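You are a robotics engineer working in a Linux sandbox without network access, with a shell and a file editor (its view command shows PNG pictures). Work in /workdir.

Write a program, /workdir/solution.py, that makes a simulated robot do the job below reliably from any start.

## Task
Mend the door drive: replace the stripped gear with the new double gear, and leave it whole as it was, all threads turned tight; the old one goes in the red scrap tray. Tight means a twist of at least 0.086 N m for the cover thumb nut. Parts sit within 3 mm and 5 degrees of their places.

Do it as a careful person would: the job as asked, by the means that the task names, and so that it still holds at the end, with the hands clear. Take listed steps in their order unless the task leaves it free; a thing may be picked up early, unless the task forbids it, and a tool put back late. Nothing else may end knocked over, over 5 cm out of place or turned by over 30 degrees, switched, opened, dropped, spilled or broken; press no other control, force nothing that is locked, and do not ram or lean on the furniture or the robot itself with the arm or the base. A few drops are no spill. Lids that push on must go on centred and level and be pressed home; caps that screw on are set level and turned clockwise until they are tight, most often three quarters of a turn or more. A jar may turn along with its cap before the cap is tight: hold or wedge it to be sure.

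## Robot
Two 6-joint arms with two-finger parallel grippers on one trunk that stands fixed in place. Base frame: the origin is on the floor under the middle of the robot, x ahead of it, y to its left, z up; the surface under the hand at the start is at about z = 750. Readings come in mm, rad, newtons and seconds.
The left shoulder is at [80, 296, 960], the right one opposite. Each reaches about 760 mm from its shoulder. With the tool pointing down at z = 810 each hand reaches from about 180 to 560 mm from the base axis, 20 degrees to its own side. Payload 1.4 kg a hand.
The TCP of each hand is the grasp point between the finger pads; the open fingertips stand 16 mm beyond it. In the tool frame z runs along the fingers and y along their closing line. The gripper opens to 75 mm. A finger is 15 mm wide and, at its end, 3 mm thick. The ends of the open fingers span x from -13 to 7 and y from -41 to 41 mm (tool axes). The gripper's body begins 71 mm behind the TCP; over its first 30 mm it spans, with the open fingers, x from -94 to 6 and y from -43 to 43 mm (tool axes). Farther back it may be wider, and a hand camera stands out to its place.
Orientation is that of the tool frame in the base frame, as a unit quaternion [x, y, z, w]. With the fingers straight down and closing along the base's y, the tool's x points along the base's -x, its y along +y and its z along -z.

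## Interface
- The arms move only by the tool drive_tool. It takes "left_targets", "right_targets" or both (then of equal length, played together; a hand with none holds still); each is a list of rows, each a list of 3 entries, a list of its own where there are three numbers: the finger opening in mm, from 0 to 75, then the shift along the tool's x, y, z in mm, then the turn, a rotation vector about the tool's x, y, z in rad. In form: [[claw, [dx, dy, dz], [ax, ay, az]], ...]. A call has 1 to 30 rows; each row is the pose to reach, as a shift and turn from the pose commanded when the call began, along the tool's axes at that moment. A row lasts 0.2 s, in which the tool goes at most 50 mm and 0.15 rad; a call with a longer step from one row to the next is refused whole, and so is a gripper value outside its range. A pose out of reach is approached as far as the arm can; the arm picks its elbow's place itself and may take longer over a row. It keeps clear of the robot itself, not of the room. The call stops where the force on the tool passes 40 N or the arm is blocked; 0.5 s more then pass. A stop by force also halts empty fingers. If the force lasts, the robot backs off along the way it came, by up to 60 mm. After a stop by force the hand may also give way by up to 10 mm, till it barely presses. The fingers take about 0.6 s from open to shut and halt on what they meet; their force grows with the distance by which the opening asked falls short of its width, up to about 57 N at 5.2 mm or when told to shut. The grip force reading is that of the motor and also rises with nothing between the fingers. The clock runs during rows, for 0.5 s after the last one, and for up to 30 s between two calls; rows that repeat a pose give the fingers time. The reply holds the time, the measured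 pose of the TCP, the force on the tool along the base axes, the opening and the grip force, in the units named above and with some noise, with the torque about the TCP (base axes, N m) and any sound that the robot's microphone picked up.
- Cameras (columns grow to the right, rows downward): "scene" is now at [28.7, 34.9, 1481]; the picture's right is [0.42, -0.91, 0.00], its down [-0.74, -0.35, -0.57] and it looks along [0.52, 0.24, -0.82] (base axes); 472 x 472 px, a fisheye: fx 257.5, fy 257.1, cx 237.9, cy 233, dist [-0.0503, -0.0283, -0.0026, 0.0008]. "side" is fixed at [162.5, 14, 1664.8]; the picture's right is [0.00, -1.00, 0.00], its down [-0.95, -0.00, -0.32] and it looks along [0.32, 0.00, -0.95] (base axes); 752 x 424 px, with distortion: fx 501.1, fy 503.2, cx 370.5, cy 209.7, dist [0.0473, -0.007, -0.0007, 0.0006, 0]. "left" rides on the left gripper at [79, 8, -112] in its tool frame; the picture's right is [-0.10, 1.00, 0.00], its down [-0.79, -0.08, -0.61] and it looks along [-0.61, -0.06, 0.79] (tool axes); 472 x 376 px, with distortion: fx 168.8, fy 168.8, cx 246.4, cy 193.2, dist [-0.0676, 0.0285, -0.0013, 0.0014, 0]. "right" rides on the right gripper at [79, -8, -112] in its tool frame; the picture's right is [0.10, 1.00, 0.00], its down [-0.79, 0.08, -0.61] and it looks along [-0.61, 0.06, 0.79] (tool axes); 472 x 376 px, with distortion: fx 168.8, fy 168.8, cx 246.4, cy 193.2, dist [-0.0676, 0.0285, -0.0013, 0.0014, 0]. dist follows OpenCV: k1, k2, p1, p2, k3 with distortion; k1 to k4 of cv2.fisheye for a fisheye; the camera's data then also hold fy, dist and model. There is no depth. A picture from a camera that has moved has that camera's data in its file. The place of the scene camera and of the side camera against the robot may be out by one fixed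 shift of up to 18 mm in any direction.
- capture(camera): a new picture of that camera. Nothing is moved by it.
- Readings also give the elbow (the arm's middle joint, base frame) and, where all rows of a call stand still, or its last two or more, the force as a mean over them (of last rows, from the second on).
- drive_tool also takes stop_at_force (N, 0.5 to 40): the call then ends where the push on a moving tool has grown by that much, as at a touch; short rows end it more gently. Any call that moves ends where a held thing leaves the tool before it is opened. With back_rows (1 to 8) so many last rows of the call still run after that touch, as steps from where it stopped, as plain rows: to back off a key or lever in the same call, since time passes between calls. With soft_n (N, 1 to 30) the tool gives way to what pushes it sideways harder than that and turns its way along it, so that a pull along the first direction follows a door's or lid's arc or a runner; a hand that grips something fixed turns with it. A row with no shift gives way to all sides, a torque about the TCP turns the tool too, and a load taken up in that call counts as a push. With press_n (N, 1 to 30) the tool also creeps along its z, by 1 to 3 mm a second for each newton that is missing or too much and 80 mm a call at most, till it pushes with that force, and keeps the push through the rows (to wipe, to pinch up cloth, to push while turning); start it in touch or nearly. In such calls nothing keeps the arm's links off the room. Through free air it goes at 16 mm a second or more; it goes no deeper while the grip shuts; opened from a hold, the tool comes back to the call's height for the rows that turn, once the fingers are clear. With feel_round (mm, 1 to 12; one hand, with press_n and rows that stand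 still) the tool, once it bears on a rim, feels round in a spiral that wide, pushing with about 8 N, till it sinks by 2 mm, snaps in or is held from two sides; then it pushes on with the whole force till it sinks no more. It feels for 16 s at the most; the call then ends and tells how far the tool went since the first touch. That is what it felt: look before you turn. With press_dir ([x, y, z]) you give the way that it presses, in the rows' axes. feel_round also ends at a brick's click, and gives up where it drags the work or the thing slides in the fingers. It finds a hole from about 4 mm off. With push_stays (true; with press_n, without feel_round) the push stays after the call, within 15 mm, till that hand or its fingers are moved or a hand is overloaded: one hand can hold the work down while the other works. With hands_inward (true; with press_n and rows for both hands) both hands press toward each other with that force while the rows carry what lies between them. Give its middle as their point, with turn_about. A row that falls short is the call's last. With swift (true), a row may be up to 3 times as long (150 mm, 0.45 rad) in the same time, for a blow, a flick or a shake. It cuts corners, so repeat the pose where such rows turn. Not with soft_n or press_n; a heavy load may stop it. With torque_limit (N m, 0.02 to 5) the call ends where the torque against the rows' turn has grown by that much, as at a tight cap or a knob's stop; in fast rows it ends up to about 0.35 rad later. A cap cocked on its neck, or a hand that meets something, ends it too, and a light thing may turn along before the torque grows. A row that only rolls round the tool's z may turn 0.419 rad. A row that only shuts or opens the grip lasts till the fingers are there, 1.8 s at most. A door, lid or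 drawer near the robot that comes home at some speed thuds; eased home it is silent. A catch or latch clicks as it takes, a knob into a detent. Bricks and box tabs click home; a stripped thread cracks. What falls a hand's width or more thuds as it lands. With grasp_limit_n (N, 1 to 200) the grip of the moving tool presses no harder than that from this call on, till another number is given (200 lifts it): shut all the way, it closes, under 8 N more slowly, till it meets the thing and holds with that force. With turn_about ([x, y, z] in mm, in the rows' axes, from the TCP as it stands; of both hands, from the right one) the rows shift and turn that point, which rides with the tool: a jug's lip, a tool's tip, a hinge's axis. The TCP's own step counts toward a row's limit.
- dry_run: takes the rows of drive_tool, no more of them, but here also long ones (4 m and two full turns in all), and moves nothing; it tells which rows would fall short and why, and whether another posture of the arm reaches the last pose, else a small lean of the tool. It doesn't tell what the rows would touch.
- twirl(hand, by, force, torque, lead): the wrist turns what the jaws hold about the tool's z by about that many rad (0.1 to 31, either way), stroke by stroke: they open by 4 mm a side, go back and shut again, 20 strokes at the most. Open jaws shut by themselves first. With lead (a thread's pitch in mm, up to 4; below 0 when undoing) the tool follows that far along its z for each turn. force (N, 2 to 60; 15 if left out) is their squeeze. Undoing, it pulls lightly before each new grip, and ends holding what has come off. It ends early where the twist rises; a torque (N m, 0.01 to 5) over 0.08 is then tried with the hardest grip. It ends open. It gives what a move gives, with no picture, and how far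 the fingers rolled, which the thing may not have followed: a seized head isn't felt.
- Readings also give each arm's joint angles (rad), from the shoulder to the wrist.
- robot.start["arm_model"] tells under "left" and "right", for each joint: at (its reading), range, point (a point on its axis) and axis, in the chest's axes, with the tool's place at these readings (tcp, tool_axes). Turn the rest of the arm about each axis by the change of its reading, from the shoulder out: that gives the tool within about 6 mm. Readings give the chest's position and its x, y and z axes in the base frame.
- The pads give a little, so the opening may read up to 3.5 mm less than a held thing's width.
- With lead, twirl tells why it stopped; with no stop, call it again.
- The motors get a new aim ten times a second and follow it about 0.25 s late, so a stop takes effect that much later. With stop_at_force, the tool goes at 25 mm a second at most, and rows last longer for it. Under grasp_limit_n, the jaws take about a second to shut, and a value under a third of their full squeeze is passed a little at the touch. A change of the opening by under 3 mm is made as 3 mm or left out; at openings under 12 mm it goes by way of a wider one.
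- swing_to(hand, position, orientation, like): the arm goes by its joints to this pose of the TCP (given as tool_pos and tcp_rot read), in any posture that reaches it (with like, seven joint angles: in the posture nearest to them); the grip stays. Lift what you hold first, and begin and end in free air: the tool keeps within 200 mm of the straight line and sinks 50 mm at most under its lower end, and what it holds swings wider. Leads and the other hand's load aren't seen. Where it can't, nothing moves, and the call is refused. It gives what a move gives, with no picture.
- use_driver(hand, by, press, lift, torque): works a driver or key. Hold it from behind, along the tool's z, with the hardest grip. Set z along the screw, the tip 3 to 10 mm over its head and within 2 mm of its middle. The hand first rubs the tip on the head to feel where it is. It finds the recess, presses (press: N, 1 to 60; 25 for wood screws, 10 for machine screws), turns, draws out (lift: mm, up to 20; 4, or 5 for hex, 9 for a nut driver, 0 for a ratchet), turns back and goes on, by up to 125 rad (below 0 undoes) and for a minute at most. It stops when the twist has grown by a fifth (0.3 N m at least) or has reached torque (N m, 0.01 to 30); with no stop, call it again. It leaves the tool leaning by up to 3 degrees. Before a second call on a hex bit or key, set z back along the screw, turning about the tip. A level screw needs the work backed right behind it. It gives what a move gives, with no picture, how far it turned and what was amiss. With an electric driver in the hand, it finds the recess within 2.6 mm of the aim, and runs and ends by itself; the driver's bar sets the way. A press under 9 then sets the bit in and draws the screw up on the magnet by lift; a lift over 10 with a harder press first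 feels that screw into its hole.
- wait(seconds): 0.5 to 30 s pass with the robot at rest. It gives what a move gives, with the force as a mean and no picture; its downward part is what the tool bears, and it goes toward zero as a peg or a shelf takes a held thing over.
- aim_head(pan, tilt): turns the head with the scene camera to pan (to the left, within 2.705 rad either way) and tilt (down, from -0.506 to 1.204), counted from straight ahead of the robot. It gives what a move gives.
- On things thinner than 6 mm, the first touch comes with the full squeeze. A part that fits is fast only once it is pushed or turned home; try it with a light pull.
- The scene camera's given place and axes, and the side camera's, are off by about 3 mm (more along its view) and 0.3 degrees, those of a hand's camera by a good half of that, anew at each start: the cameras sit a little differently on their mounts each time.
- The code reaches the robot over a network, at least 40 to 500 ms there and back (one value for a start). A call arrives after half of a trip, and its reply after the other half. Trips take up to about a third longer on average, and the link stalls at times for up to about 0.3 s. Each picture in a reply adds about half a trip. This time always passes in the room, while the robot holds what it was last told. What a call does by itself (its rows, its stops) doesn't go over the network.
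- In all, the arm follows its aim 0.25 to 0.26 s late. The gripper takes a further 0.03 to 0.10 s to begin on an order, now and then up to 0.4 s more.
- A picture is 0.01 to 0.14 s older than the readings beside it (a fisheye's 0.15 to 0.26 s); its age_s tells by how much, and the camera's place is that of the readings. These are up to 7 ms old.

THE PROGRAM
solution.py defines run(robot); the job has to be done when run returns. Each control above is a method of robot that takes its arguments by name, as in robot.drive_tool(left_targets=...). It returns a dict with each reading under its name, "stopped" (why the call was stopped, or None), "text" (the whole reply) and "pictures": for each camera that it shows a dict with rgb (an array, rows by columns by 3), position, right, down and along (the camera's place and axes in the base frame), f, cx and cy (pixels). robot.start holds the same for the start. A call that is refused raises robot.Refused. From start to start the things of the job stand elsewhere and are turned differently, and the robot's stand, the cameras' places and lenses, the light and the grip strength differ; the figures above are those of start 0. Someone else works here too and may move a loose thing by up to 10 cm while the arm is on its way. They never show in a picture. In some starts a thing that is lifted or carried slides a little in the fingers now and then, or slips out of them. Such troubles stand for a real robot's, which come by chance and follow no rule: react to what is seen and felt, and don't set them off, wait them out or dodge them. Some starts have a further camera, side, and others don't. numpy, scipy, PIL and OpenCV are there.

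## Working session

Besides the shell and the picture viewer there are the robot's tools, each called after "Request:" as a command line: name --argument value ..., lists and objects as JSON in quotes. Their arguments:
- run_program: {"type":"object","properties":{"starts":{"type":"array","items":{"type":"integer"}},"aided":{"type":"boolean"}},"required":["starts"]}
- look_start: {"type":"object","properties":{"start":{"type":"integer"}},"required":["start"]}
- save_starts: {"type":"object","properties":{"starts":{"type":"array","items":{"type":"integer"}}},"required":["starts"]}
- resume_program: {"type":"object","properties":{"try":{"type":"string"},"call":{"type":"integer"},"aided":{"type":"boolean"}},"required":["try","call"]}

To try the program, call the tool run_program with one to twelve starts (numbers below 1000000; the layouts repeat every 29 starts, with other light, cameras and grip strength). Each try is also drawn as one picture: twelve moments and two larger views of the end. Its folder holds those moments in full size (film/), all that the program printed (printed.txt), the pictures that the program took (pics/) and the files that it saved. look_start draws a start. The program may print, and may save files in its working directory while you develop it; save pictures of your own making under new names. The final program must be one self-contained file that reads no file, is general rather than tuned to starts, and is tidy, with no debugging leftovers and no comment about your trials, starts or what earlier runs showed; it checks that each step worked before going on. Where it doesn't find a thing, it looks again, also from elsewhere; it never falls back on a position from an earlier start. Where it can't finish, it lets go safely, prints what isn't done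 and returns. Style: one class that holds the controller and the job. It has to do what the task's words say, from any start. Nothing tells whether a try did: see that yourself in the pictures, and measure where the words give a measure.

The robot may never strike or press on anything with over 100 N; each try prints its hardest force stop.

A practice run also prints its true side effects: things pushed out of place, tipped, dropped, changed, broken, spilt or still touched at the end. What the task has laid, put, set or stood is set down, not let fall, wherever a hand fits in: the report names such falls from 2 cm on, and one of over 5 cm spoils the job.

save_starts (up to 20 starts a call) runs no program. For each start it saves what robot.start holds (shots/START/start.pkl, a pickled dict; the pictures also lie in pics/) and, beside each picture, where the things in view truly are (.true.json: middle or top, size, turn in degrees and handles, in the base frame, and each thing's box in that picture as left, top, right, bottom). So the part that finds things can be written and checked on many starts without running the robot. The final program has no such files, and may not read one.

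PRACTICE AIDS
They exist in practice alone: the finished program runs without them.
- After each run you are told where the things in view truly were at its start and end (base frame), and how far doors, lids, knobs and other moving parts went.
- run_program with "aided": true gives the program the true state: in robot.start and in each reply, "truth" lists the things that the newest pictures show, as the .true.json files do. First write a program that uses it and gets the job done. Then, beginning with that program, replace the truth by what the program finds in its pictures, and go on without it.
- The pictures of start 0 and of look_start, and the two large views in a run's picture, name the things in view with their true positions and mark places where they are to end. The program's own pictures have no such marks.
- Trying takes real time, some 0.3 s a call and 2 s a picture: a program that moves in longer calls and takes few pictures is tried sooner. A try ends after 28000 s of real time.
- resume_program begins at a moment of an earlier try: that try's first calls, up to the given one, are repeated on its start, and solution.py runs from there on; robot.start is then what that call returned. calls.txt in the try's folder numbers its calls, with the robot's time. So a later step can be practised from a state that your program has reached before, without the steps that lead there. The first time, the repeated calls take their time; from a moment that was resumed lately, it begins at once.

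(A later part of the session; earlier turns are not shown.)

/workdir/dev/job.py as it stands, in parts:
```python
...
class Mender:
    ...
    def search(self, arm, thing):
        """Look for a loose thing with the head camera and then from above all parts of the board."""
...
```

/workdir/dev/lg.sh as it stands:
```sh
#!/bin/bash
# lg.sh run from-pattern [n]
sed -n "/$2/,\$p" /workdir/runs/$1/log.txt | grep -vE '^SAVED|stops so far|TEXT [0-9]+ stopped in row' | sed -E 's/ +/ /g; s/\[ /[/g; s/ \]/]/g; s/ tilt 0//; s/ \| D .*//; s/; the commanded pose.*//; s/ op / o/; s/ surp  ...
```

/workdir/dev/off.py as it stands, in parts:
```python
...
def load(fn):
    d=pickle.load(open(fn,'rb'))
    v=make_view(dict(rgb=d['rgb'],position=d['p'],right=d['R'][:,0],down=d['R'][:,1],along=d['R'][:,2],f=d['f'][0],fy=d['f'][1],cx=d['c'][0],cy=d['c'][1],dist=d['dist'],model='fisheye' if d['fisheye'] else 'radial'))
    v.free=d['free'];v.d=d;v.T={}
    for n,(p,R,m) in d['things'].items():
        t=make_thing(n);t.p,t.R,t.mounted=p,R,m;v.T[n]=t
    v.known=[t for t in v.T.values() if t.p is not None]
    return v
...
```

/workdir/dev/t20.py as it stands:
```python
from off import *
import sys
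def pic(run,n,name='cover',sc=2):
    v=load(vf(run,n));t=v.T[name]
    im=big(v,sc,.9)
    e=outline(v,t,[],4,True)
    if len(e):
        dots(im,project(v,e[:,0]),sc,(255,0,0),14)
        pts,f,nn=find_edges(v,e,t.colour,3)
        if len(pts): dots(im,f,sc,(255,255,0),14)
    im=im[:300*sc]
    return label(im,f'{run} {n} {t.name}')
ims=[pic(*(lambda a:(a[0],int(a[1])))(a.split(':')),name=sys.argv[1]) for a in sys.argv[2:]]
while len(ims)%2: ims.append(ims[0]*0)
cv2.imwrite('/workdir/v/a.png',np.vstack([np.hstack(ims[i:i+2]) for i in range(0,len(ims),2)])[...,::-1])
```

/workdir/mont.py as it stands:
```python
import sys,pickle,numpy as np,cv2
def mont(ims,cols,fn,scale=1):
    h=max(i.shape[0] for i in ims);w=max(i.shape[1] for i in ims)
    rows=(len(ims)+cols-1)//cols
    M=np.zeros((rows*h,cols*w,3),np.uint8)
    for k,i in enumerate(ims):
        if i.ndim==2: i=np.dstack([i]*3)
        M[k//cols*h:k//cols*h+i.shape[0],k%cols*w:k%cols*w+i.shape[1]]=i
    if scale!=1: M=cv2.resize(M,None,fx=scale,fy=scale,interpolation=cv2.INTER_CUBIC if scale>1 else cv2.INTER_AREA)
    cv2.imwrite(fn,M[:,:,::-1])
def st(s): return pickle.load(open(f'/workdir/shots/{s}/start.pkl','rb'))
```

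```bash
cd /workdir/dev && for s in 45 47 39 38 51 27 12 6; do echo "-- $s"; ./lg.sh 019_start$s '== screw the nut' 900 150 | grep -E ' turn |tighten|STOP|TEXT' | awk '/tighten/{n++} {a[NR]=$0} END{print "tightens",n; for(i=NR-6;i<=NR;i++) print a[i]}' | cut -c1-120; done
```

```text
-- 45
tightens 2
 STOP 384 stopped in row 21 (left hand): the torque grew by the amount asked
 turn 3.04>-0.46 got 0.51 tw -0.105 lag [0. 0. 0. 0. 0. 0.] o16.3 rise 0.0 turns 0.55
 turn 0.51>0.43 got 0.47 tw 0.151 lag [-2.1 17.3 -14.3 21. -1.6 -49.] o16.3 rise 0.0 turns 0.55
 turn 0.47>0.39 got 0.43 tw 0.161 lag [-2.5 17.8 -15.1 21.7 -2.3 -48.6] o16.3 rise 0.0 turns 0.54
 turn 0.42>0.34 got 0.38 tw 0.229 lag [-4.6 19.8 -19.9 25.6 -3.4 -52.] o16.3 rise 0.0 turns 0.54
 turn 0.37>0.29 got 0.34 tw 0.212 lag [-2.5 18.6 -15.6 23. -1.8 -56.] o16.3 rise 0.0 turns 0.53
 tighten (np.float64(0.06),) 0.1368029107719025
-- 47
tightens 9
 turn 1.94>1.86 got 1.87 tw 0.084 lag [2.8 -4.8 10.7 -15.8 13.2 -21.3] o16.3 rise 0.0 turns -0.12
 turn 1.87>1.79 got 1.81 tw 0.080 lag [4.1 -7. 10.4 -17.4 8.5 -28.3] o16.3 rise 0.0 turns -0.13
 tighten (np.float64(0.0843160198878248),) -0.03546150415899024
 STOP 531 stopped in row 2 (left hand): the torque grew by the amount asked
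 turn 2.27>-1.24 got 2.25 tw -0.065 lag [0. 0. 0. 0. 0. 0.] o16.7 rise 0.0 turns -0.13
 turn 2.25>2.17 got 2.22 tw 0.345 lag [-1.7 6.6 0.8 -20.6 8.9 -55.6] o16.6 rise 0.0 turns -0.14
 tighten (np.float64(0.0843160198878248),) 0.23275067527447055
-- 39
tightens 2
 turn 2.01>-1.49 got -1.48 tw 0.055 lag [5.1 20.6 -6.5 2.4 13.6 -11.7] o16.8 rise 0.5 turns 0.99
 turn 2.01>-1.49 got -1.48 tw 0.065 lag [2.2 20.2 -6. 3. 9.8 -14.8] o16.3 rise 0.0 turns 0.43
 STOP 395 stopped in row 24 (left hand): the torque grew by the amount asked
 turn 2.01>-1.49 got -0.95 tw -0.016 lag [0. 0. 0. 0. 0. 0.] o16.8 rise 0.0 turns -0.04
 turn -0.95>-1.03 got -1.00 tw 0.197 lag [-3.2 14.1 -4.6 13. 7.1 -35.9] o16.6 rise 0.0 turns -0.05
 turn -1.01>-1.09 got -1.06 tw 0.188 lag [-0.8 15.1 -6.6 14.1 9.8 -34.2] o16.6 rise 0.0 turns -0.05
 tighten (np.float64(0.05864075750340621),) 0.12148829377838903
-- 38
tightens 1
 turn 2.15>-1.35 got -1.35 tw 0.044 lag [-1. 14.1 3.8 -7.5 5.3 -13.6] o16.8 rise 0.5 turns 1.03
 turn 2.15>-1.35 got -1.35 tw 0.004 lag [-1.6 12.9 7. -10.9 2.9 -16.9] o16.4 rise 0.0 turns 0.47
 STOP 355 stopped in row 26 (left hand): the torque grew by the amount asked
 turn 2.16>-1.35 got -1.00 tw -0.110 lag [0. 0. 0. 0. 0. 0.] o17.0 rise 0.0 turns -0.03
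 turn -1.00>-1.08 got -1.05 tw 0.158 lag [-4. 13.8 -4.3 6.9 3.3 -37.4] o16.8 rise 0.0 turns -0.04
 turn -1.06>-1.14 got -1.11 tw 0.222 lag [-0.4 17.2 -10.3 12. 5.2 -36.6] o16.8 rise 0.0 turns -0.05
 tighten (np.float64(0.034373649956658474),) 0.1342508496804487
-- 51
tightens 5
 STOP 418 stopped in row 8 (left hand): the torque grew by the amount asked
 turn 2.76>-0.75 got 1.77 tw -0.076 lag [0. 0. 0. 0. 0. 0.] o16.2 rise 0.0 turns -0.00
 turn 1.77>1.69 got 1.71 tw 0.126 lag [4.1 3.4 13.9 -20.1 -3.1 -33.3] o16.2 rise 0.0 turns -0.01
 turn 1.71>1.63 got 1.66 tw 0.175 lag [2. -0.9 16.4 -22.1 -3.9 -39.7] o16.2 rise 0.0 turns -0.02
 turn 1.66>1.58 got 1.61 tw 0.200 lag [0.8 -6.4 12. -17.6 -2.3 -34.6] o16.2 rise 0.0 turns -0.02
 turn 1.60>1.52 got 1.56 tw 0.185 lag [3. -6.4 13.7 -20.4 -5.2 -41.2] o16.2 rise 0.0 turns -0.03
 tighten (np.float64(0.06),) 0.12826036541364585
-- 27
tightens 10
 turn -0.28>-0.36 got -0.36 tw 0.052 lag [-3.8 -2.7 12.2 12. -1.3 -12.9] o16.5 rise 0.0 turns 0.13
 turn -0.36>-0.44 got -0.43 tw 0.061 lag [-3.2 -13.7 10.9 15.4 1.1 -17.7] o16.2 rise 0.0 turns 0.12
 tighten (np.float64(0.05761532994325094),) -0.011096828513058168
 STOP 521 stopped in row 8 (left hand): the torque grew by the amount asked
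 turn 2.02>-1.49 got 1.07 tw -0.075 lag [0. 0. 0. 0. 0. 0.] o16.5 rise 0.0 turns -0.03
 turn 1.07>0.99 got 1.03 tw 0.269 lag [2.1 3.9 5.6 -27.8 -6.5 -40.4] o16.2 rise 0.0 turns -0.03
 tighten (np.float64(0.05761532994325094),) 0.16672725917482994
-- 12
tightens 1
 STOP 342 stopped in row 24 (left hand): the torque grew by the amount asked
 turn 2.15>-1.35 got -0.82 tw -0.099 lag [0. 0. 0. 0. 0. 0.] o16.4 rise 0.0 turns -0.01
 turn -0.82>-0.90 got -0.87 tw 0.120 lag [-5. 18.3 -9.5 16.7 9.3 -34.9] o16.4 rise 0.0 turns -0.01
 turn -0.88>-0.96 got -0.93 tw 0.155 lag [-3.2 17.2 -8.1 15.4 11.9 -35.4] o16.4 rise 0.0 turns -0.02
 turn -0.93>-1.01 got -0.98 tw 0.199 lag [-3.1 16.1 -6.4 15.3 10.7 -38.2] o16.4 rise 0.0 turns -0.03
 turn -0.99>-1.07 got -1.04 tw 0.203 lag [-3.1 12.7 -0.7 9.7 12.8 -37.5] o16.4 rise 0.0 turns -0.04
 tighten (np.float64(0.061831011557860346),) 0.1209233038385424
-- 6
tightens 11
 turn 1.21>1.13 got 1.15 tw 0.130 lag [2.6 -8.5 4.2 2.3 -0.7 -29.6] o16.2 rise 0.0 turns -0.27
 tighten (np.float64(0.06266102330886877),) 0.06209999079081355
 STOP 563 stopped in row 2 (left hand): the torque grew by the amount asked
 turn 2.25>-1.25 got 2.19 tw -0.071 lag [0. 0. 0. 0. 0. 0.] o16.8 rise 0.0 turns -0.27
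 turn 2.19>2.11 got 2.14 tw 0.209 lag [-2.3 -13.6 14.7 -15.3 5.3 -28.3] o16.8 rise 0.0 turns -0.28
 turn 2.13>2.05 got 2.08 tw 0.185 lag [3.3 -16.2 18.7 -18.4 5.9 -33.8] o16.8 rise 0.0 turns -0.29
 tighten (np.float64(0.06266102330886877),) 0.10545514146717364
```

```bash
cd /workdir/runs && grep -h -B2 -A3 'STOP.*force' 019_start20/log.txt 019_start12/log.txt | grep -v 'stops so far' | sed -E 's/ +/ /g' | cut -c1-220 | head -24; grep -h TEXT 019_*/log.txt | grep -vE 'stops so far|stopped in row' | sed -E 's/[0-9]+/N/g' | sort | uniq -c | sort -rn | head
```

```text
208 412s thread_on G [-27.8 23.4 108.5] h 0.02 surp [ 0.2 -1.3 0.7] sh 0.87 0.97 op 11.2 | new gear est [-26.9 23.4 84.8] 1.3 true [-33.2 26.2 85.5] 128 tilt 1 | D [-0.6 25.3] 1.5 [-6.4 27.6] 2.0
210 414s thread_on G [-29.5 23.4 93.7] h 0.02 surp [-0.3 -1.4 0.2] sh 0.90 1.00 op 11.2 | new gear est [-28.5 23.3 70. ] 1.4 true [-34.6 26.2 70.5] 128 tilt 1 | D [-0.6 25.2] 1.5 [-6.4 27.6] 2.0
 STOP 211 stopped in row 5 (left hand): the force on the tool passed its limit at 40 N (the readings are from after the stop); the commanded pose is now the measured one
 TEXT 211 stopped in row 5 (left hand): the force on the tool passed its limit at 40 N (the readings are from after the stop); the commanded pose is now the measured one
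--
212 385s thread_on G [-2.3 27.3 89.5] h 0.01 surp [ 0.2 -0.6 -0.2] sh 0.90 0.96 op 12.4 | output gear est [-3.1 27.4 75.9] 0.7 true [-6.4 29. 76. ] 0 tilt 1 | D [-3.3 26.3] 0.6 [-6.4 27.6] 1.0
214 387s thread_on G [-1.4 25.3 89.5] h 0.01 surp [-0. 0.7 0.3] sh 0.91 0.97 op 12.4 | output gear est [-2.2 25.3 76. ] 0.5 true [-5.7 26.9 76. ] 0 tilt 1 | D [-3.3 26.2] 0.6 [-6.4 27.6] 1.0
 STOP 215 stopped in row 5 (left hand): the force on the tool passed its limit at 40 N (the readings are from after the stop); the commanded pose is now the measured one
 TEXT 215 stopped in row 5 (left hand): the force on the tool passed its limit at 40 N (the readings are from after the stop); the commanded pose is now the measured one
216 390s thread_on G [-2.5 24.4 89.3] h 0.01 surp [-0.1 -0.6 -1. ] sh 0.90 0.96 op 12.4 | output gear est [-3.3 24.3 75.8] 0.8 true [-6.4 26.2 76. ] 0 tilt 1 | D [-3.4 26.2] 0.6 [-6.4 27.6] 1.0
```

```bash
cd /workdir/runs && for n in 'nut' 'new gear' 'output gear' 'old gear'; do echo "$n"; grep -H "spot .* $n est.* grasp G" 019_*/log.txt | sed -E 's/ +/ /g; s/\[ /[/g; s/\/log.txt: spot//; s/019_start//; s/(new|old|output) gear est|nut est//; s/ tilt 0//' | cut -c1-130; done
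```

```text
nut
12 True  [-146.4 9.8 0.9] 1.0 true [-147.1 11.3 0.5] -108 264 grasp G [-143.3 11.2 12.4] op 16.4
20 False  [-136.6 42.3 0. ] 1.2 true [-137.2 41. 0.5] -106 293 grasp G [-136.4 42.3 10.3] op 16.5
27 False  [-133.9 9. 0.4] 0.2 true [-145. 10.6 0.5] -108 tilt 1 271 grasp G [-133.8 9. 9.7] op 16.5
38 False  [-145.3 14.1 -0.9] 0.2 true [-145. 14.8 -0.5] -108 264 grasp G [-146.6 14.1 9.8] op 16.6
39 False  [-150.2 23.1 1.7] -0.2 true [-151.3 21.2 1.5] -108 276 grasp G [-146.3 23.1 14.4] op 16.3
45 False  [-141.1 20.9 0.4] 1.2 true [-139. 21. 0.5] 39 281 grasp G [-141.4 20.9 8.1] op 16.6
46 True  [-134.3 43.2 1.6] -76.7 true [-135.8 42.4 0.5] -106 328 grasp G [-134.7 44.5 14.3] op 16.6
47 False  [-127.8 19. -0.1] 1.5 true [-132.9 19.8 0.5] -111 tilt 1 284 grasp G [-126.2 19. 10.6] op 16.6
51 False  [-145.1 12. 1.7] -0.1 true [-144. 12. 0.5] -144 262 grasp G [-145.9 12. 10.1] op 16.5
6 False  [-145.7 15.1 -0.2] 0.0 true [-142.1 13.4 -0.5] -107 258 grasp G [-146.2 15.1 12.7] op 16.5
new gear
12 True  [-207.5 -8.6 0.5] -15.7 true [-209.3 -7.1 0.5] 14 176 grasp G [-208.3 -8. 19.9] op 10.6
20 False  [-197. -13.6 -0. ] 27.3 true [-195.2 -11.3 0.5] 118 185 grasp G [-196.2 -13.2 21.7] op 11.0
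20 True  [-197.2 44.4 -0.4] -36.1 true [-198. 45.3 0.5] 91 206 grasp G [-197.8 45.4 23.3] op 11.2
27 True  [-183.5 -15.6 -0.6] -18.9 true [-195.9 -12. 0.5] 75 182 grasp G [-183.3 -15.2 18.5] op 11.5
32 True  [-140.9 -1.2 -0.5] 0.9 true [-140. -2. 0.5] 27 183 grasp G [-140.2 -1.4 18.3] op 11.5
38 True  [-48. -54.2 -1.3] -0.0 true [-50.2 -53. -0.5] -164 174 grasp G [-49.7 -54.2 17.1] op 11.5
39 True  [-12.9 -61.2 -2.8] -0.6 true [-19.1 -58.7 -0.5] -147 182 grasp G [-14.8 -61. 15.8] op 11.3
45 False  [-3.8 118.7 5. ] 21.4 true [4. 123. 12.5] -36 tilt 1 184 grasp G [-1.6 120. 38.7] op 10.0
45 True  [-211.9 78.3 -0.6] 10.0 true [-210. 78. 0.5] -48 204 grasp G [-211. 78.4 18.6] op 11.5
46 False  [-176.7 -25.6 -0. ] 22.4 true [-176.1 -24.7 0.5] 15 184 grasp G [-176.7 -25.6 20.1] op 10.5
46 True  [-141.5 -34.1 1.1] -94.5 true [-142.1 -34.6 0.5] -7 219 grasp G [-141. -34. 22.2] op 10.9
46 True  [122.8 77.2 -1.2] 0.6 true [119.5 75.7 0.5] 88 239 grasp G [122.6 77.3 17.2] op 11.3
47 True  [6.6 117.5 0.7] 65.6 true [-0.7 120.9 0.5] -151 187 grasp G [6.9 116. 19. ] op 11.4
51 True  [-226.4 44.6 -0.9] 0.1 true [-228. 44. 0.5] 115 179 grasp G [-228.2 44.7 18.3] op 11.4
55 True  [34.4 -49.2 -1.2] 0.1 true [32. -48. 0.5] -87 185 grasp G [34.3 -48.8 17.4] op 11.4
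6 True  [-213.8 34.2 -1.5] -0.0 true [-215.7 33.2 0.5] -176 183 grasp G [-215.5 34.8 18. ] op 11.5
output gear
12 False  [-143.8 73. 1.1] 0.4 true [-145.7 75. 0. ] 0 201 grasp G [-143. 73. 14.7] op 12.4
20 True  [129.9 -55.7 -7. ] 1.7 true [120.9 -53. 0. ] 0 231 grasp G [129.1 -54.8 13. ] op 12.5
27 True  [-138.8 76.8 2.1] 0.8 true [-149.2 77.1 0. ] 0 211 grasp G [-141. 77.4 17.6] op 12.5
32 True  [-203.5 70.9 1.3] 1.9 true [-202. 70. 0.] 5 206 grasp G [-203. 71. 15.] op 12.5
38 True  [-143. 84. 2.1] 0.1 true [-142.1 84.1 0. ] 0 196 grasp G [-144.7 84. 15.9] op 12.6
39 True  [54. -63.2 0. ] -0.2 true [50.9 -59.4 0. ] 0 210 grasp G [52.4 -63.1 13.3] op 12.5
45 True  [-142.9 81.9 2.2] 2.1 true [-140. 83. 0.] 3 228 grasp G [-142.8 82.2 15.1] op 12.6
46 True  [125.5 -57.1 -1.9] 0.9 true [122.3 -55.9 0. ] 2 tilt 1 264 grasp G [125.8 -57. 10.6] op 12.6
47 True  [-141.9 86. -0.5] 1.1 true [-152. 88.4 0. ] 3 213 grasp G [-141.5 85.9 16.7] op 12.4
51 True  [-141.3 69.6 0.2] -0.4 true [-143. 70. 0.] -2 203 grasp G [-142.5 70.1 15.6] op 12.3
55 True  [-195.6 86.9 1.8] 8.1 true [-193. 89. 0.] 9 211 grasp G [-194.2 88.1 18.7] op 12.3
6 True  [-140.9 85.3 0.7] 0.1 true [-140. 84.9 0. ] 2 tilt 1 209 grasp G [-142.2 86. 19.1] op 12.5
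old gear
12 True  [-133.8 -65.7 1.2] 106.0 true [-134.4 -63.6 0.5] 0 377 grasp G [-133.8 -69. 20.4] op 10.6
27 True  [-132.4 -74.4 2.9] 100.4 true [-132.9 -72.1 0.5] 0 542 grasp G [-133.2 -75.8 24.7] op 10.8
38 True  [-133.5 -66.4 2.5] 105.8 true [-132.2 -64.3 0.5] 1 tilt 1 382 grasp G [-131.8 -67.5 22.4] op 10.7
39 True  [-78.5 -55.4 2.2] 99.4 true [-84.9 -55.2 0.5] 0 422 grasp G [-77.6 -58.4 22.8] op 10.8
45 True  [131.4 -60.7 -3.1] 125.5 true [129. -61. 0.5] 1 415 grasp G [131.3 -61. 15.9] op 11.5
47 True  [-134.4 -72.5 2.3] 104.3 true [-135.8 -73.5 2.5] 3 554 grasp G [-133.8 -76.9 22.7] op 10.8
51 True  [-128.1 -62.9 -0.7] 149.7 true [-131. -65. 0.5] 0 453 grasp G [-129.6 -63. 23.1] op 11.1
6 True  [-130.2 -60.3 -0.7] 103.5 true [-128.7 -59.4 -0.5] 2 589 grasp G [-131.8 -59.8 20.1] op 11.5
```

```bash
cd /workdir/runs && python - <<'E'
import re,glob
for d in sorted(glob.glob('019_*')):
    t=open(d+'/log.txt').read().split('=====')[1:]
    out=[]
    for s in t:
        name=s.split('\n')[0].strip()
        n=len(re.findall(r's thread_on ',s));w=len(re.findall(r's work_home ',s));g=len(re.findall('gauge',s));l=len(re.findall('LOST',s));f=len(re.findall('spot False',s))
        m=re.findall(r'drive \[ *([-\d.]+) +([-\d.]+)',s)
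        out.append(f"{'%d/%d/%d'%(n-2*g,g,w) if n else '-'}{' L%d'%l if l else ''}{' F%d'%f if f else ''} ({float(m[-1][0]):.0f},{float(m[-1][1]):.0f})" if m else 'X')
    print(d[9:],' | '.join(out[1:]))
E
```

```text
12 - F1 (-7,27) | - F1 (-7,27) | - F1 (-7,27) | - (-7,27) | 3/1/1 (-7,27) | 7/1/2 F1 (-6,28) | 2/1/3 F1 (-6,28) | 3/1/0 (-7,28) | - F1 (-7,28)
20 - (-6,28) | - (-6,28) | - (-6,28) | - (-6,28) | 2/1/1 L3 F1 (-6,28) | 6/1/1 (-6,28) | 2/1/3 F1 (-6,28) | X
27 - F1 (-13,27) | - F1 (-13,27) | - F1 (-13,27) | - (-13,27) | 4/1/1 (-13,27) | 4/1/3 (-13,27) | 3/1/3 F1 (-13,27) | 2/1/0 F1 (-13,27) | - F1 (-13,27)
32 - (-2,26) | - (-2,26) | - (-2,26) | - (-2,26) | 2/1/1 (-2,26) | 3/1/3 (-2,26) | X
38 - (-5,29) | - (-5,29) | - (-5,29) | - (-5,29) | 2/1/1 (-5,29) | 4/1/3 (-5,29) | 7/1/1 F1 (-5,29) | 6/1/0 F2 (-6,29) | - F1 (-6,29)
39 - (-6,30) | - F1 (-6,30) | - F1 (-6,30) | - (-6,30) | 5/1/1 (-6,30) | 5/1/2 (-6,30) | 4/1/3 (-6,30) | 13/1/0 F2 (-6,29) | - (-6,29)
45 - F1 (0,30) | - F1 (0,30) | - F1 (0,30) | - F1 (0,30) | 3/1/1 F1 (0,30) | 4/1/2 (0,30) | 3/1/1 (0,30) | 3/1/0 F1 (0,30) | - F1 (0,30)
46 - (-5,29) | - (-5,29) | - (-5,29) | - (-5,29) | 3/1/1 F4 (-5,29) | 5/1/2 F1 (-5,29) | 4/1/4 (-5,29) | X
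47 - F1 (-18,22) | - F1 (-18,22) | - (-18,22) | - (-18,22) | 3/1/1 (-18,22) | 10/1/2 (-18,22) | 4/1/3 F1 (-18,22) | 6/1/0 F1 (-18,22) | - F1 (-18,22)
51 - (-3,26) | - (-3,26) | - (-3,26) | - (-3,26) | 3/1/1 (-3,26) | 4/1/5 (-3,26) | 2/1/3 (-3,26) | 4/1/0 F1 (-3,26) | - F1 (-3,26)
55 - (0,30) | - (0,30) | - (0,30) | - (0,30) | 3/1/1 (0,30) | 3/1/4 (0,30) | X
6 - (-4,28) | - F1 (-4,28) | - (-4,29) | - (-4,29) | 2/1/1 (-4,29) | 2/1/2 (-4,29) | 2/1/1 F1 (-4,29) | 5/1/0 F1 (-6,30) | - F1 (-6,30)
```

```bash
cd /workdir/runs && python - <<'E'
import re,glob,numpy as np
res={}
for d in sorted(glob.glob('019_*')+glob.glob('017_*')+glob.glob('018_*')):
    L=open(d+'/log.txt').read().split('\n')
    for i,l in enumerate(L):
        if 'gauge' in l:
            m=re.search(r'G \[(.*?)\].*\| (.*?) est \[(.*?)\].*true \[(.*?)\].*\| D \[(.*?)\] \S+ \[(.*?)\]',next(x for x in L[i-1::-1] if 'thread_on G' in x))
            G,e,t,D,Dt=(np.array(m[k].split(),float) for k in (1,3,4,5,6))
            perch={'nut':76,'cover':46,'output gear':76,'new gear':62}[m[2]]
            res.setdefault(m[2],[]).append(f"{d[9:]}:{G[2]-perch:.1f}/{(G[0]-D[0])-(t[0]-Dt[0]):.0f}/{float(l.split('[')[1].strip(']').split()[2]):.1f}")
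for k,v in res.items(): print(k,' '.join(v[:40]))
E
cd ../dev; ./lg.sh 019_start45 '== fit the new' 34 150; ./lg.sh 019_start46 '== fit the new' 70 140 | grep -v set_down
```

```text
new gear 19:20.4/-4/-1.3 4:23.1/-5/-3.6 4:26.1/-6/-3.0 4:20.7/-6/-2.2 8:21.8/-3/-1.4 12:20.2/-2/-0.7 20:23.1/-1/0.5 27:18.6/0/0.5 32:17.7/0/1.1 38:17.4/-2/0.9 39:16.9/-1/1.7 45:18.4/0/0.8 46:18.6/-1/-0.1 47:18.5/-2/-0.2 51:17.2/-2/2.0 55:19.0/-1/-0.3 6:18.9/-2/0.5
output gear 19:13.2/-2/1.0 4:14.8/-1/0.3 8:14.4/-0/0.4 12:13.6/-0/0.1 20:18.0/1/2.0 27:16.1/-3/-0.7 32:15.0/-2/-1.3 38:15.7/-4/-2.0 39:15.4/-5/-2.2 45:15.0/-2/-2.1 46:13.1/-2/-0.6 47:15.7/2/1.5 51:16.0/-2/-0.6 55:16.9/2/0.0 6:19.0/-2/-0.6
cover 19:19.3/-5/-5.8 19:7.2/-3/5.0 4:15.8/-5/-1.7 8:14.1/-4/-1.5 12:17.6/-5/-3.2 20:20.8/2/-0.5 27:17.4/-1/-0.6 32:19.4/-13/0.7 32:17.0/-15/0.6 32:15.1/-14/0.6 32:18.3/-14/0.4 32:17.4/-12/0.5 32:14.8/-14/0.4 32:14.6/-14/0.4 38:14.2/-2/0.4 39:19.8/-4/-0.2 45:14.8/-2/0.5 46:14.8/-3/-0.2 47:19.6/-2/-2.8 51:15.9/-4/-0.1 55:16.3/-12/-0.3 55:16.9/-13/-0.6 55:14.1/-13/-0.4 55:17.9/-13/0.3 55:16.4/-13/0.4 55:19.3/-14/-0.1 6:15.8/-3/-0.1
nut 4:4.2/2/4.8 4:7.8/2/-3.3 8:9.8/-6/-2.1 8:10.6/-6/-1.2 12:12.2/2/-0.7 20:11.6/-1/-1.3 27:9.3/-0/0.1 38:9.5/-1/1.2 39:13.3/0/-0.6 45:8.1/-2/-0.4 47:9.2/2/1.5 51:10.3/-3/-1.8 6:12.1/-2/0.9
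===== fit the new gear
 spot True new [1.8 118.2 0.] -0.0 true [2. 117. -0.5] -33 
174 379s overlook G [0.1 124. 101.1] h 1.20 s[-1.2 3.4 -0.8] 1.00 1.00 o32.2 | new [1.8 118.2 0.] -0.0 true [2. 117. -0.5] -33
 spot True new [3.6 118.2 -1.] 0.0 true [2. 117. -0.5] -33 
176 383s close_in G [2.8 114.2 41.4] h 0.38 s[-1.4 -5.1 0.4] 0.74 0.64 o32.2 | new [3.6 118.2 -1.] 0.0 true [2. 117. -0.5] -33
 spot True new [-0.3 117. 1.6] 0.0 true [2. 117. -0.5] -33 
 spot True new [-1.4 117. 2.2] 0.0 true [2. 117. -0.5] -33 178 close_in G [0.6 116. 25.4] o32.2
 spot True new [-2.6 116.4 2.6] 0.0 true [2. 117. -0.5] -33 180 close_in G [-0.3 120.1 17.] o32.2
 spot True new [-3.3 117.6 5.] 0.0 true [2. 117. -0.5] -33 182 close_in G [-1.9 118.1 23.8] o32.2
 spot False new [-3.8 118.7 5.] 21.4 true [4. 123. 12.5] -36 tilt 1 184 grasp G [-1.6 120. 38.7] o10.0
 spot True tray [204.9 65.5 -0.] -1.2 true [205. 62. 0.] 0 
 spot True cover [9.6 -72.1 -3.8] 0.4 true [10. -76. 0.] 0 
187 397s lay_aside G [-212.4 75.2 52.5] h 0.19 s[4.3 0.9 -1.] 0.80 0.79 o10.0 | new [-215.2 75.5 18.8] 10.6 true [-207. 77. 26.5] -47 tilt 2
 set_down 188 lag -1.3 Fz 1.7 z 4.7
 set_down 189 lag -0.6 Fz 0.0 z 1.4
 set_down 190 lag -1.7 Fz 0.9 z -3.7
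 set_down 191 lag -0.2 Fz 0.9 z -6.2
 set_down 192 lag 2.2 Fz 2.0 z -7.8
 set_down 193 lag 5.6 Fz 4.3 z -8.4
196 408s lay_aside G [-216.4 74.3 52.8] h 0.19 s[-0.7 -0.4 -1.] 0.82 0.57 o31.8 | new [-216.6 75.5 0.] 10.7 true [-210. 77. -0.5] -48
 spot True new [-210.6 76.6 0.7] 10.7 true [-210. 77. -0.5] -48 
198 411s close_in G [-210.4 77.2 46.4] h 0.17 s[-1. 1.6 -0.3] 0.88 0.76 o31.8 | new [-210.6 76.6 0.7] 10.7 true [-210. 77. -0.5] -48
 spot True new [-208.7 76.8 -1.3] 10.7 true [-210. 77. -0.5] -48 
 spot True new [-209.4 77. -0.8] 10.7 true [-210. 77. -0.5] -48 200 close_in G [-207.5 76.1 28.9] o31.8
 spot True new [-211.8 77. -0.] 10.7 true [-210. 77. -0.5] -48 202 close_in G [-210.5 78.8 19.8] o31.8
 spot True new [-211.9 78.3 -0.6] 10.0 true [-210. 78. 0.5] -48 204 grasp G [-211. 78.4 18.6] o11.5
206 423s thread_on G [-24.4 31.1 102.2] h -0.00 s[-1.2 -0.2 0.3] 0.89 1.00 o11.5 | new [-25.3 30.9 83.] -0.1 true [-26. 32. 83.5] -58 tilt 1
208 425s thread_on G [-23.6 30.1 87.6] h -0.00 s[-0. 0.4 0.3] 0.91 1.00 o11.5 | new [-24.6 30. 68.4] -0.1 true [-25. 31. 69.5] -58 tilt 1
211 429s thread_on G [-22.4 31.9 80.4] h -0.00 s[-0.3 -0.2 0.6] 0.99 0.99 o11.5 | new [-23.3 32. 61.2] -0.1 true [-24. 33. 62.5] -58
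 gauge [-0.5 0. 0.8]
213 431s thread_on G [-21.4 31. 80.1] h 0.00 s[-0.1 0.3 0.1] 0.98 0.98 o11.5 | new [-22.8 31.1 61.7] 0.0 true [-23. 32. 61.5] -58
216 434s thread_on G [-22.8 28.6 71.3] h 0.00 s[0.3 0.2 -0.3] 0.99 1.00 o11.5 | new [-24.3 28.6 53.] 0.1 true [-25. 30. 53.5] -58 tilt 1
218 437s work_home G [-23.1 29.4 54.2] h -0.00 s[1.5 -0.5 0.4] 0.99 1.00 o11.5 | new [-24.1 29.8 35.9] -0.1 true [-25. 30. 36.5] -58 tilt 1
 nut [-139. 22. -0.5] 39 0 | cover [10. -76. 0.] 0 0 | output gear [-141. 83. 0.] 3 0 | old gear [129. -61. -0.5] 0 0 | new gear [-25. 30. 35.5] -58 0
===== fit the new gear
 spot True new [-177.1 -24.7 -0.] 0.0 true [-176.1 -24.7 -0.5] 15 
176 319s close_in G [-177.9 -26.3 45.2] h 0.39 s[0.5 -0.3 0.1] 0.98 1.00 o32.3 | new [-177.1 -24.7 -0.] 0.0 true [-176.1 -24.7 -0.5] 15
178 321s close_in G [-180. -25.7 29.5] h 0.40 s[-0.6 -1. 0.3] 0.97 1.00 o32.3 | new [-177.1 -24.7 -0.] 0.0 true [-176.1 -24.7 -0.5] 15
180 322s close_in G [-179.9 -25.8 17.6] h 0.40 s[-0.3 0.4 -0.2] 0.97 1.00 o32.3 | new [-177.1 -24.7 -0.] 0.0 true [-176.1 -24.7 -0.5] 15
182 323s close_in G [-178. -25.1 19.8] h 0.39 s[0.4 -0.3 -0.4] 0.94 1.00 o32.3 | new [-177.1 -24.7 -0.] 0.0 true [-176.1 -24.7 -0.5] 15
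 spot False new [-176.7 -25.6 -0.] 22.4 true [-176.1 -24.7 0.5] 15 184 grasp G [-176.7 -25.6 20.1] o10.5
 spot True tray [207.7 64.7 -0.] 1.7 true [205.1 62.2 0.] 0 
 spot True cover [8.8 -72.5 -3.6] 1.6 true [6.4 -75.7 0.] 0 
187 328s lay_aside G [-138.1 -33.5 40.8] h 0.01 s[-0.1 1.3 0.8] 0.98 0.95 o10.5 | new [-138.3 -33.5 20.7] 0.3 true [-137.9 -33.2 20.5] -7
194 336s lay_aside G [-142.6 -35.4 49.2] h -0.00 s[0.4 -0.2 -0.3] 0.97 0.93 o31.5 | new [-140.6 -35. 0.] -0.0 true [-140.7 -34.6 -0.5] -7
 spot True new [-138.3 -35. -4.9] -0.0 true [-140.7 -34.6 -0.5] -7 
196 342s close_in G [-141. -36.4 41.7] h -1.64 s[-0.2 -2.1 1.9] 0.77 0.74 o31.5 | new [-138.3 -35. -4.9] -0.0 true [-140.7 -34.6 -0.5] -7
 spot False new [-138.3 -35. -4.9] -0.0 true [-140.7 -34.6 -0.5] -7 
 spot True new [-141.5 -34. -0.] -0.0 true [-140.7 -34.6 -0.5] -7 
201 359s overlook G [-142.6 -36.2 96.8] h -0.00 s[0.6 -0.3 -0.7] 0.98 0.97 o31.5 | new [-141.5 -34. -0.] -0.0 true [-140.7 -34.6 -0.5] -7
 spot False new [-141.5 -34. -0.] -0.0 true [-140.7 -34.6 -0.5] -7 
203 362s overlook G [-102. 48.8 98.6] h -0.00 s[0.3 -1.4 0.1] 0.97 0.95 o31.5 | new [-141.5 -34. -0.] -0.0 true [-140.7 -34.6 -0.5] -7
 spot True new [-139.1 -34.4 -0.] -0.0 true [-140.7 -34.6 -0.5] -7 
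205 364s close_in G [-139.8 -34.2 45.2] h 0.01 s[0.4 0.5 0.5] 0.99 0.97 o31.5 | new [-139.1 -34.4 -0.] -0.0 true [-140.7 -34.6 -0.5] -7
 spot True new [-137.9 -34.7 -4.] -0.0 true [-140.7 -34.6 -0.5] -7 
 spot False new [-137.9 -34.7 -4.] -0.0 true [-140.7 -34.6 -0.5] -7 207 close_in G [-140.1 -35.4 25.6] o31.5
210 374s close_in G [-136.6 -34.4 41.5] h -1.64 s[0.9 -0.2 -0.3] 0.82 0.80 o31.5 | new [-137.9 -34.7 -4.] -0.0 true [-140.7 -34.6 -0.5] -7
 spot True new [-139.9 -33.3 1.6] -0.0 true [-140.7 -34.6 -0.5] -7 
 spot True new [-139.8 -32.5 1.2] -0.0 true [-140.7 -34.6 -0.5] -7 212 close_in G [-141.3 -33.9 30.9] o31.5
 spot True new [-139.1 -32.2 0.6] -0.0 true [-140.7 -34.6 -0.5] -7 214 close_in G [-142. -33.1 19.8] o31.5
 spot True new [-138.9 -33.7 1.6] -0.0 true [-140.7 -34.6 -0.5] -7 216 close_in G [-135.7 -31.3 21.4] o31.5
 spot True new [-141.5 -34.1 1.1] -94.5 true [-142.1 -34.6 0.5] -7 219 grasp G [-141. -34. 22.2] o10.9
 spot True tray [207.7 64.7 -0.] 1.9 true [205.1 62.2 0.] 0 
 spot True cover [9. -72.2 -3.6] 1.9 true [6.4 -75.7 0.] 0 
223 394s lay_aside G [120.3 78.8 39.3] h -0.00 s[-0.3 3.8 -1.8] 0.92 0.79 o10.9 | new [120.3 78.5 18.2] -0.1 true [116. 77.8 20.5] 87 tilt 1
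231 403s lay_aside G [121.9 76.9 45.3] h -0.00 s[-1.3 1.9 -0.2] 0.92 0.86 o31.9 | new [124. 75.2 0.] -0.1 true [119.5 77.1 -0.5] 88
 spot True new [121.7 77.8 -0.1] -0.1 true [119.5 77.1 -0.5] 88 
233 406s close_in G [122.8 75.2 45.8] h 0.01 s[0.4 -1.5 1.8] 0.95 0.91 o31.9 | new [121.7 77.8 -0.1] -0.1 true [119.5 77.1 -0.5] 88
 spot True new [123.2 77. -0.7] -0.1 true [119.5 77.1 -0.5] 88 
 spot True new [123.6 77.5 -1.5] -0.1 true [119.5 77.1 -0.5] 88 235 close_in G [122.9 76. 29.3] o31.9
 spot True new [123.2 78.5 -1.3] -0.1 true [119.5 77.1 -0.5] 88 237 close_in G [123.3 76.9 18.7] o31.9
 spot True new [122.8 77.2 -1.2] 0.6 true [119.5 75.7 0.5] 88 239 grasp G [122.6 77.3 17.2] o11.3
241 417s thread_on G [-27. 27. 103.] h 0.01 s[0.2 -1.1 1.] 0.88 0.99 o11.1 | new [-26.8 27.2 84.6] 0.5 true [-29.7 28.3 84.5] 90 tilt 1
243 418s thread_on G [-28. 27.9 87.9] h 0.01 s[0.1 -1.1 -0.2] 0.92 0.99 o11.1 | new [-27.9 28.1 69.5] 0.5 true [-31.1 29.7 69.5] 90 tilt 1
246 421s thread_on G [-28.3 31.4 80.6] h 0.02 s[-0.2 1.9 0.8] 0.97 0.99 o11.1 | new [-27.9 31.6 62.1] 0.9 true [-30.4 33.2 61.5] 90
 gauge [0.1 -0. -0.1]
248 423s thread_on G [-26. 28.8 80.5] h 0.01 s[-0.2 0.2 -0.3] 0.96 0.99 o11.1 | new [-25.5 29. 62.] 0.7 true [-29. 30.4 61.5] 90
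252 426s thread_on G [-27.7 27.1 69.3] h 0.01 s[-0.2 0.1 -0.3] 0.97 0.96 o11.1 | new [-27.2 27.3 50.8] 0.8 true [-29.7 28.3 50.5] 90
254 428s work_home G [-27.6 27.8 54.4] h 0.01 s[-0.1 -1.3 0.1] 0.96 0.94 o11.1 | new [-26.8 28.1 35.9] 0.7 true [-29.7 28.3 36.5] 90 tilt 1
 nut [-137.2 42.4 -0.5] -106 0 | cover [6.4 -75.7 0.] 0 0 | output gear [122.3 -55.9 0.] 0 0 | old gear [-133.6 84.1 -0.5] 0 0 | new gear [-
===== fit the output gear
258 436s close_in G [124.8 -56.9 39.] h 0.01 s[-0.4 0.3 0.5] 0.87 0.85 o32.1 | output [125.9 -56.5 -1.4] -0.1 true [122.3 -55.9 0.] 0
 spot True output [125.4 -57. -1.5] -0.1 true [122.3 -55.9 0.] 0 
 spot True output [125.5 -57.4 -1.6] -0.1 true [122.3 -55.9 0.] 0 260 close_in G [125.4 -57.6 23.8] o32.1
 spot False output [125.5 -57.4 -1.6] -0.1 true [122.3 -55.9 0.] 0 262 close_in G [125.4 -57.4 11.1] o32.1
 spot True output [125.5 -57.1 -1.9] 0.9 true [122.3 -55.9 0.] 2 tilt 1 264 grasp G [125.8 -57. 10.6] o12.6
266 444s thread_on G [-1.8 29.9 111.6] h 0.02 s[0.7 -1.5 -0.4] 0.89 0.98 o12.6 | output [-2.2 29.9 99.1] 0.9 true [-3.5 30.4 99.] 2
268 446s thread_on G [-3.1 32. 97.] h 0.02 s[-0.2 0.2 0.7] 0.90 0.96 o12.6 | output [-3.5 32. 84.6] 1.0 true [-5.7 32.5 84.] 2
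271 448s thread_on G [-1.9 32.4 89.1] h 0.02 s[-0.4 1.6 0.7] 0.93 0.97 o12.6 | output [-2. 32.4 76.6] 1.0 true [-3.5 33.2 76.] 2 tilt 1
 gauge [0.4 -0. -0.6]
273 450s thread_on G [-3. 29.9 89.] h 0.01 s[0.1 0.2 -0.1] 0.93 0.98 o12.6 | output [-2.7 29.9 75.9] 0.8 true [-4.9 30.4 76.] 2 tilt 1
275 452s thread_on G [-1. 28.4 88.9] h 0.02 s[0. 0.1 -0.1] 0.93 0.98 o12.6 | output [-0.7 28.4 75.9] 0.9 true [-2.8 28.3 76.] 2 tilt 1
277 453s thread_on G [-2.2 27. 88.9] h 0.01 s[-0.2 0.1 -0.2] 0.92 0.99 o12.6 | output [-1.9 26.9 75.9] 0.8 true [-3.5 27.6 76.] 2 tilt 1
280 456s thread_on G [-3.2 28. 80.3] h 0.02 s[0.2 -0. -0.2] 0.96 1.00 o12.6 | output [-3. 28. 67.3] 0.9 true [-4.9 29. 68.] 2 tilt 1
282 458s work_home G [-2.8 28.7 76.3] h 0.01 s[0.5 -0. 5.2] 0.99 1.00 o12.6 | output [-1.2 29. 63.3] 0.6 true [-4.9 29. 54.] 2 tilt 1
```

```bash
cd /workdir/dev && cat > t22.py <<'E'
from off import *
import sys
run,a,b=sys.argv[1],int(sys.argv[2]),int(sys.argv[3])
np.set_printoptions(precision=3,suppress=True,linewidth=220)
for m in pickle.load(open(f'/workdir/runs/{run}/moves.pkl','rb')):
    if a<=m[0]<=b: print(m[0],m[2],m[3],len(m[6]),'q0',m[4],'aim',m[6][-1],'q',m[7],'F',m[8])
E
python t22.py 019_start45 175 186; python t20.py 'new gear' 019_start45:182 019_start45:184 019_start46:196 019_start46:207
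```

```text
175 follow travel 12 q0 [0.359 1.096 0.624 0.922 1.551 0.047] aim [ 0.281  1.357  0.34   1.079  1.106 -0.769] q [ 0.287  1.361  0.328  1.09   1.116 -0.757] F [-4.6, 1.8, 0.2]
177 follow move 4 q0 [ 0.287  1.361  0.328  1.09   1.116 -0.757] aim [ 0.275  1.384  0.36   1.053  1.108 -0.777] q [ 0.283  1.37   0.374  1.051  1.115 -0.773] F [-5.0, 0.0, -0.6]
179 follow move 3 q0 [ 0.283  1.37   0.374  1.051  1.115 -0.773] aim [ 0.273  1.404  0.34   1.041  1.106 -0.782] q [ 0.279  1.389  0.371  1.024  1.116 -0.773] F [3.9, -1.4, -0.4]
181 follow move 3 q0 [ 0.279  1.389  0.371  1.024  1.116 -0.773] aim [ 0.271  1.373  0.34   1.062  1.105 -0.785] q [ 0.276  1.366  0.39   1.038  1.11  -0.779] F [7.6, -2.2, -1.2]
183 squeeze grasp 3 q0 [ 0.276  1.366  0.39   1.038  1.11  -0.779] aim [ 0.271  1.373  0.34   1.062  1.105 -0.785] q [ 0.276  1.378  0.308  1.08   1.11  -0.78 ] F [3.6, -2.2, -0.4]
186 follow travel 18 q0 [ 0.276  1.378  0.308  1.08   1.11  -0.78 ] aim [-0.13   0.976  1.066  1.039  1.013 -1.45 ] q [-0.129  0.961  1.065  1.04   1.019 -1.45 ] F [0.7, 0.0, 1.7]
```

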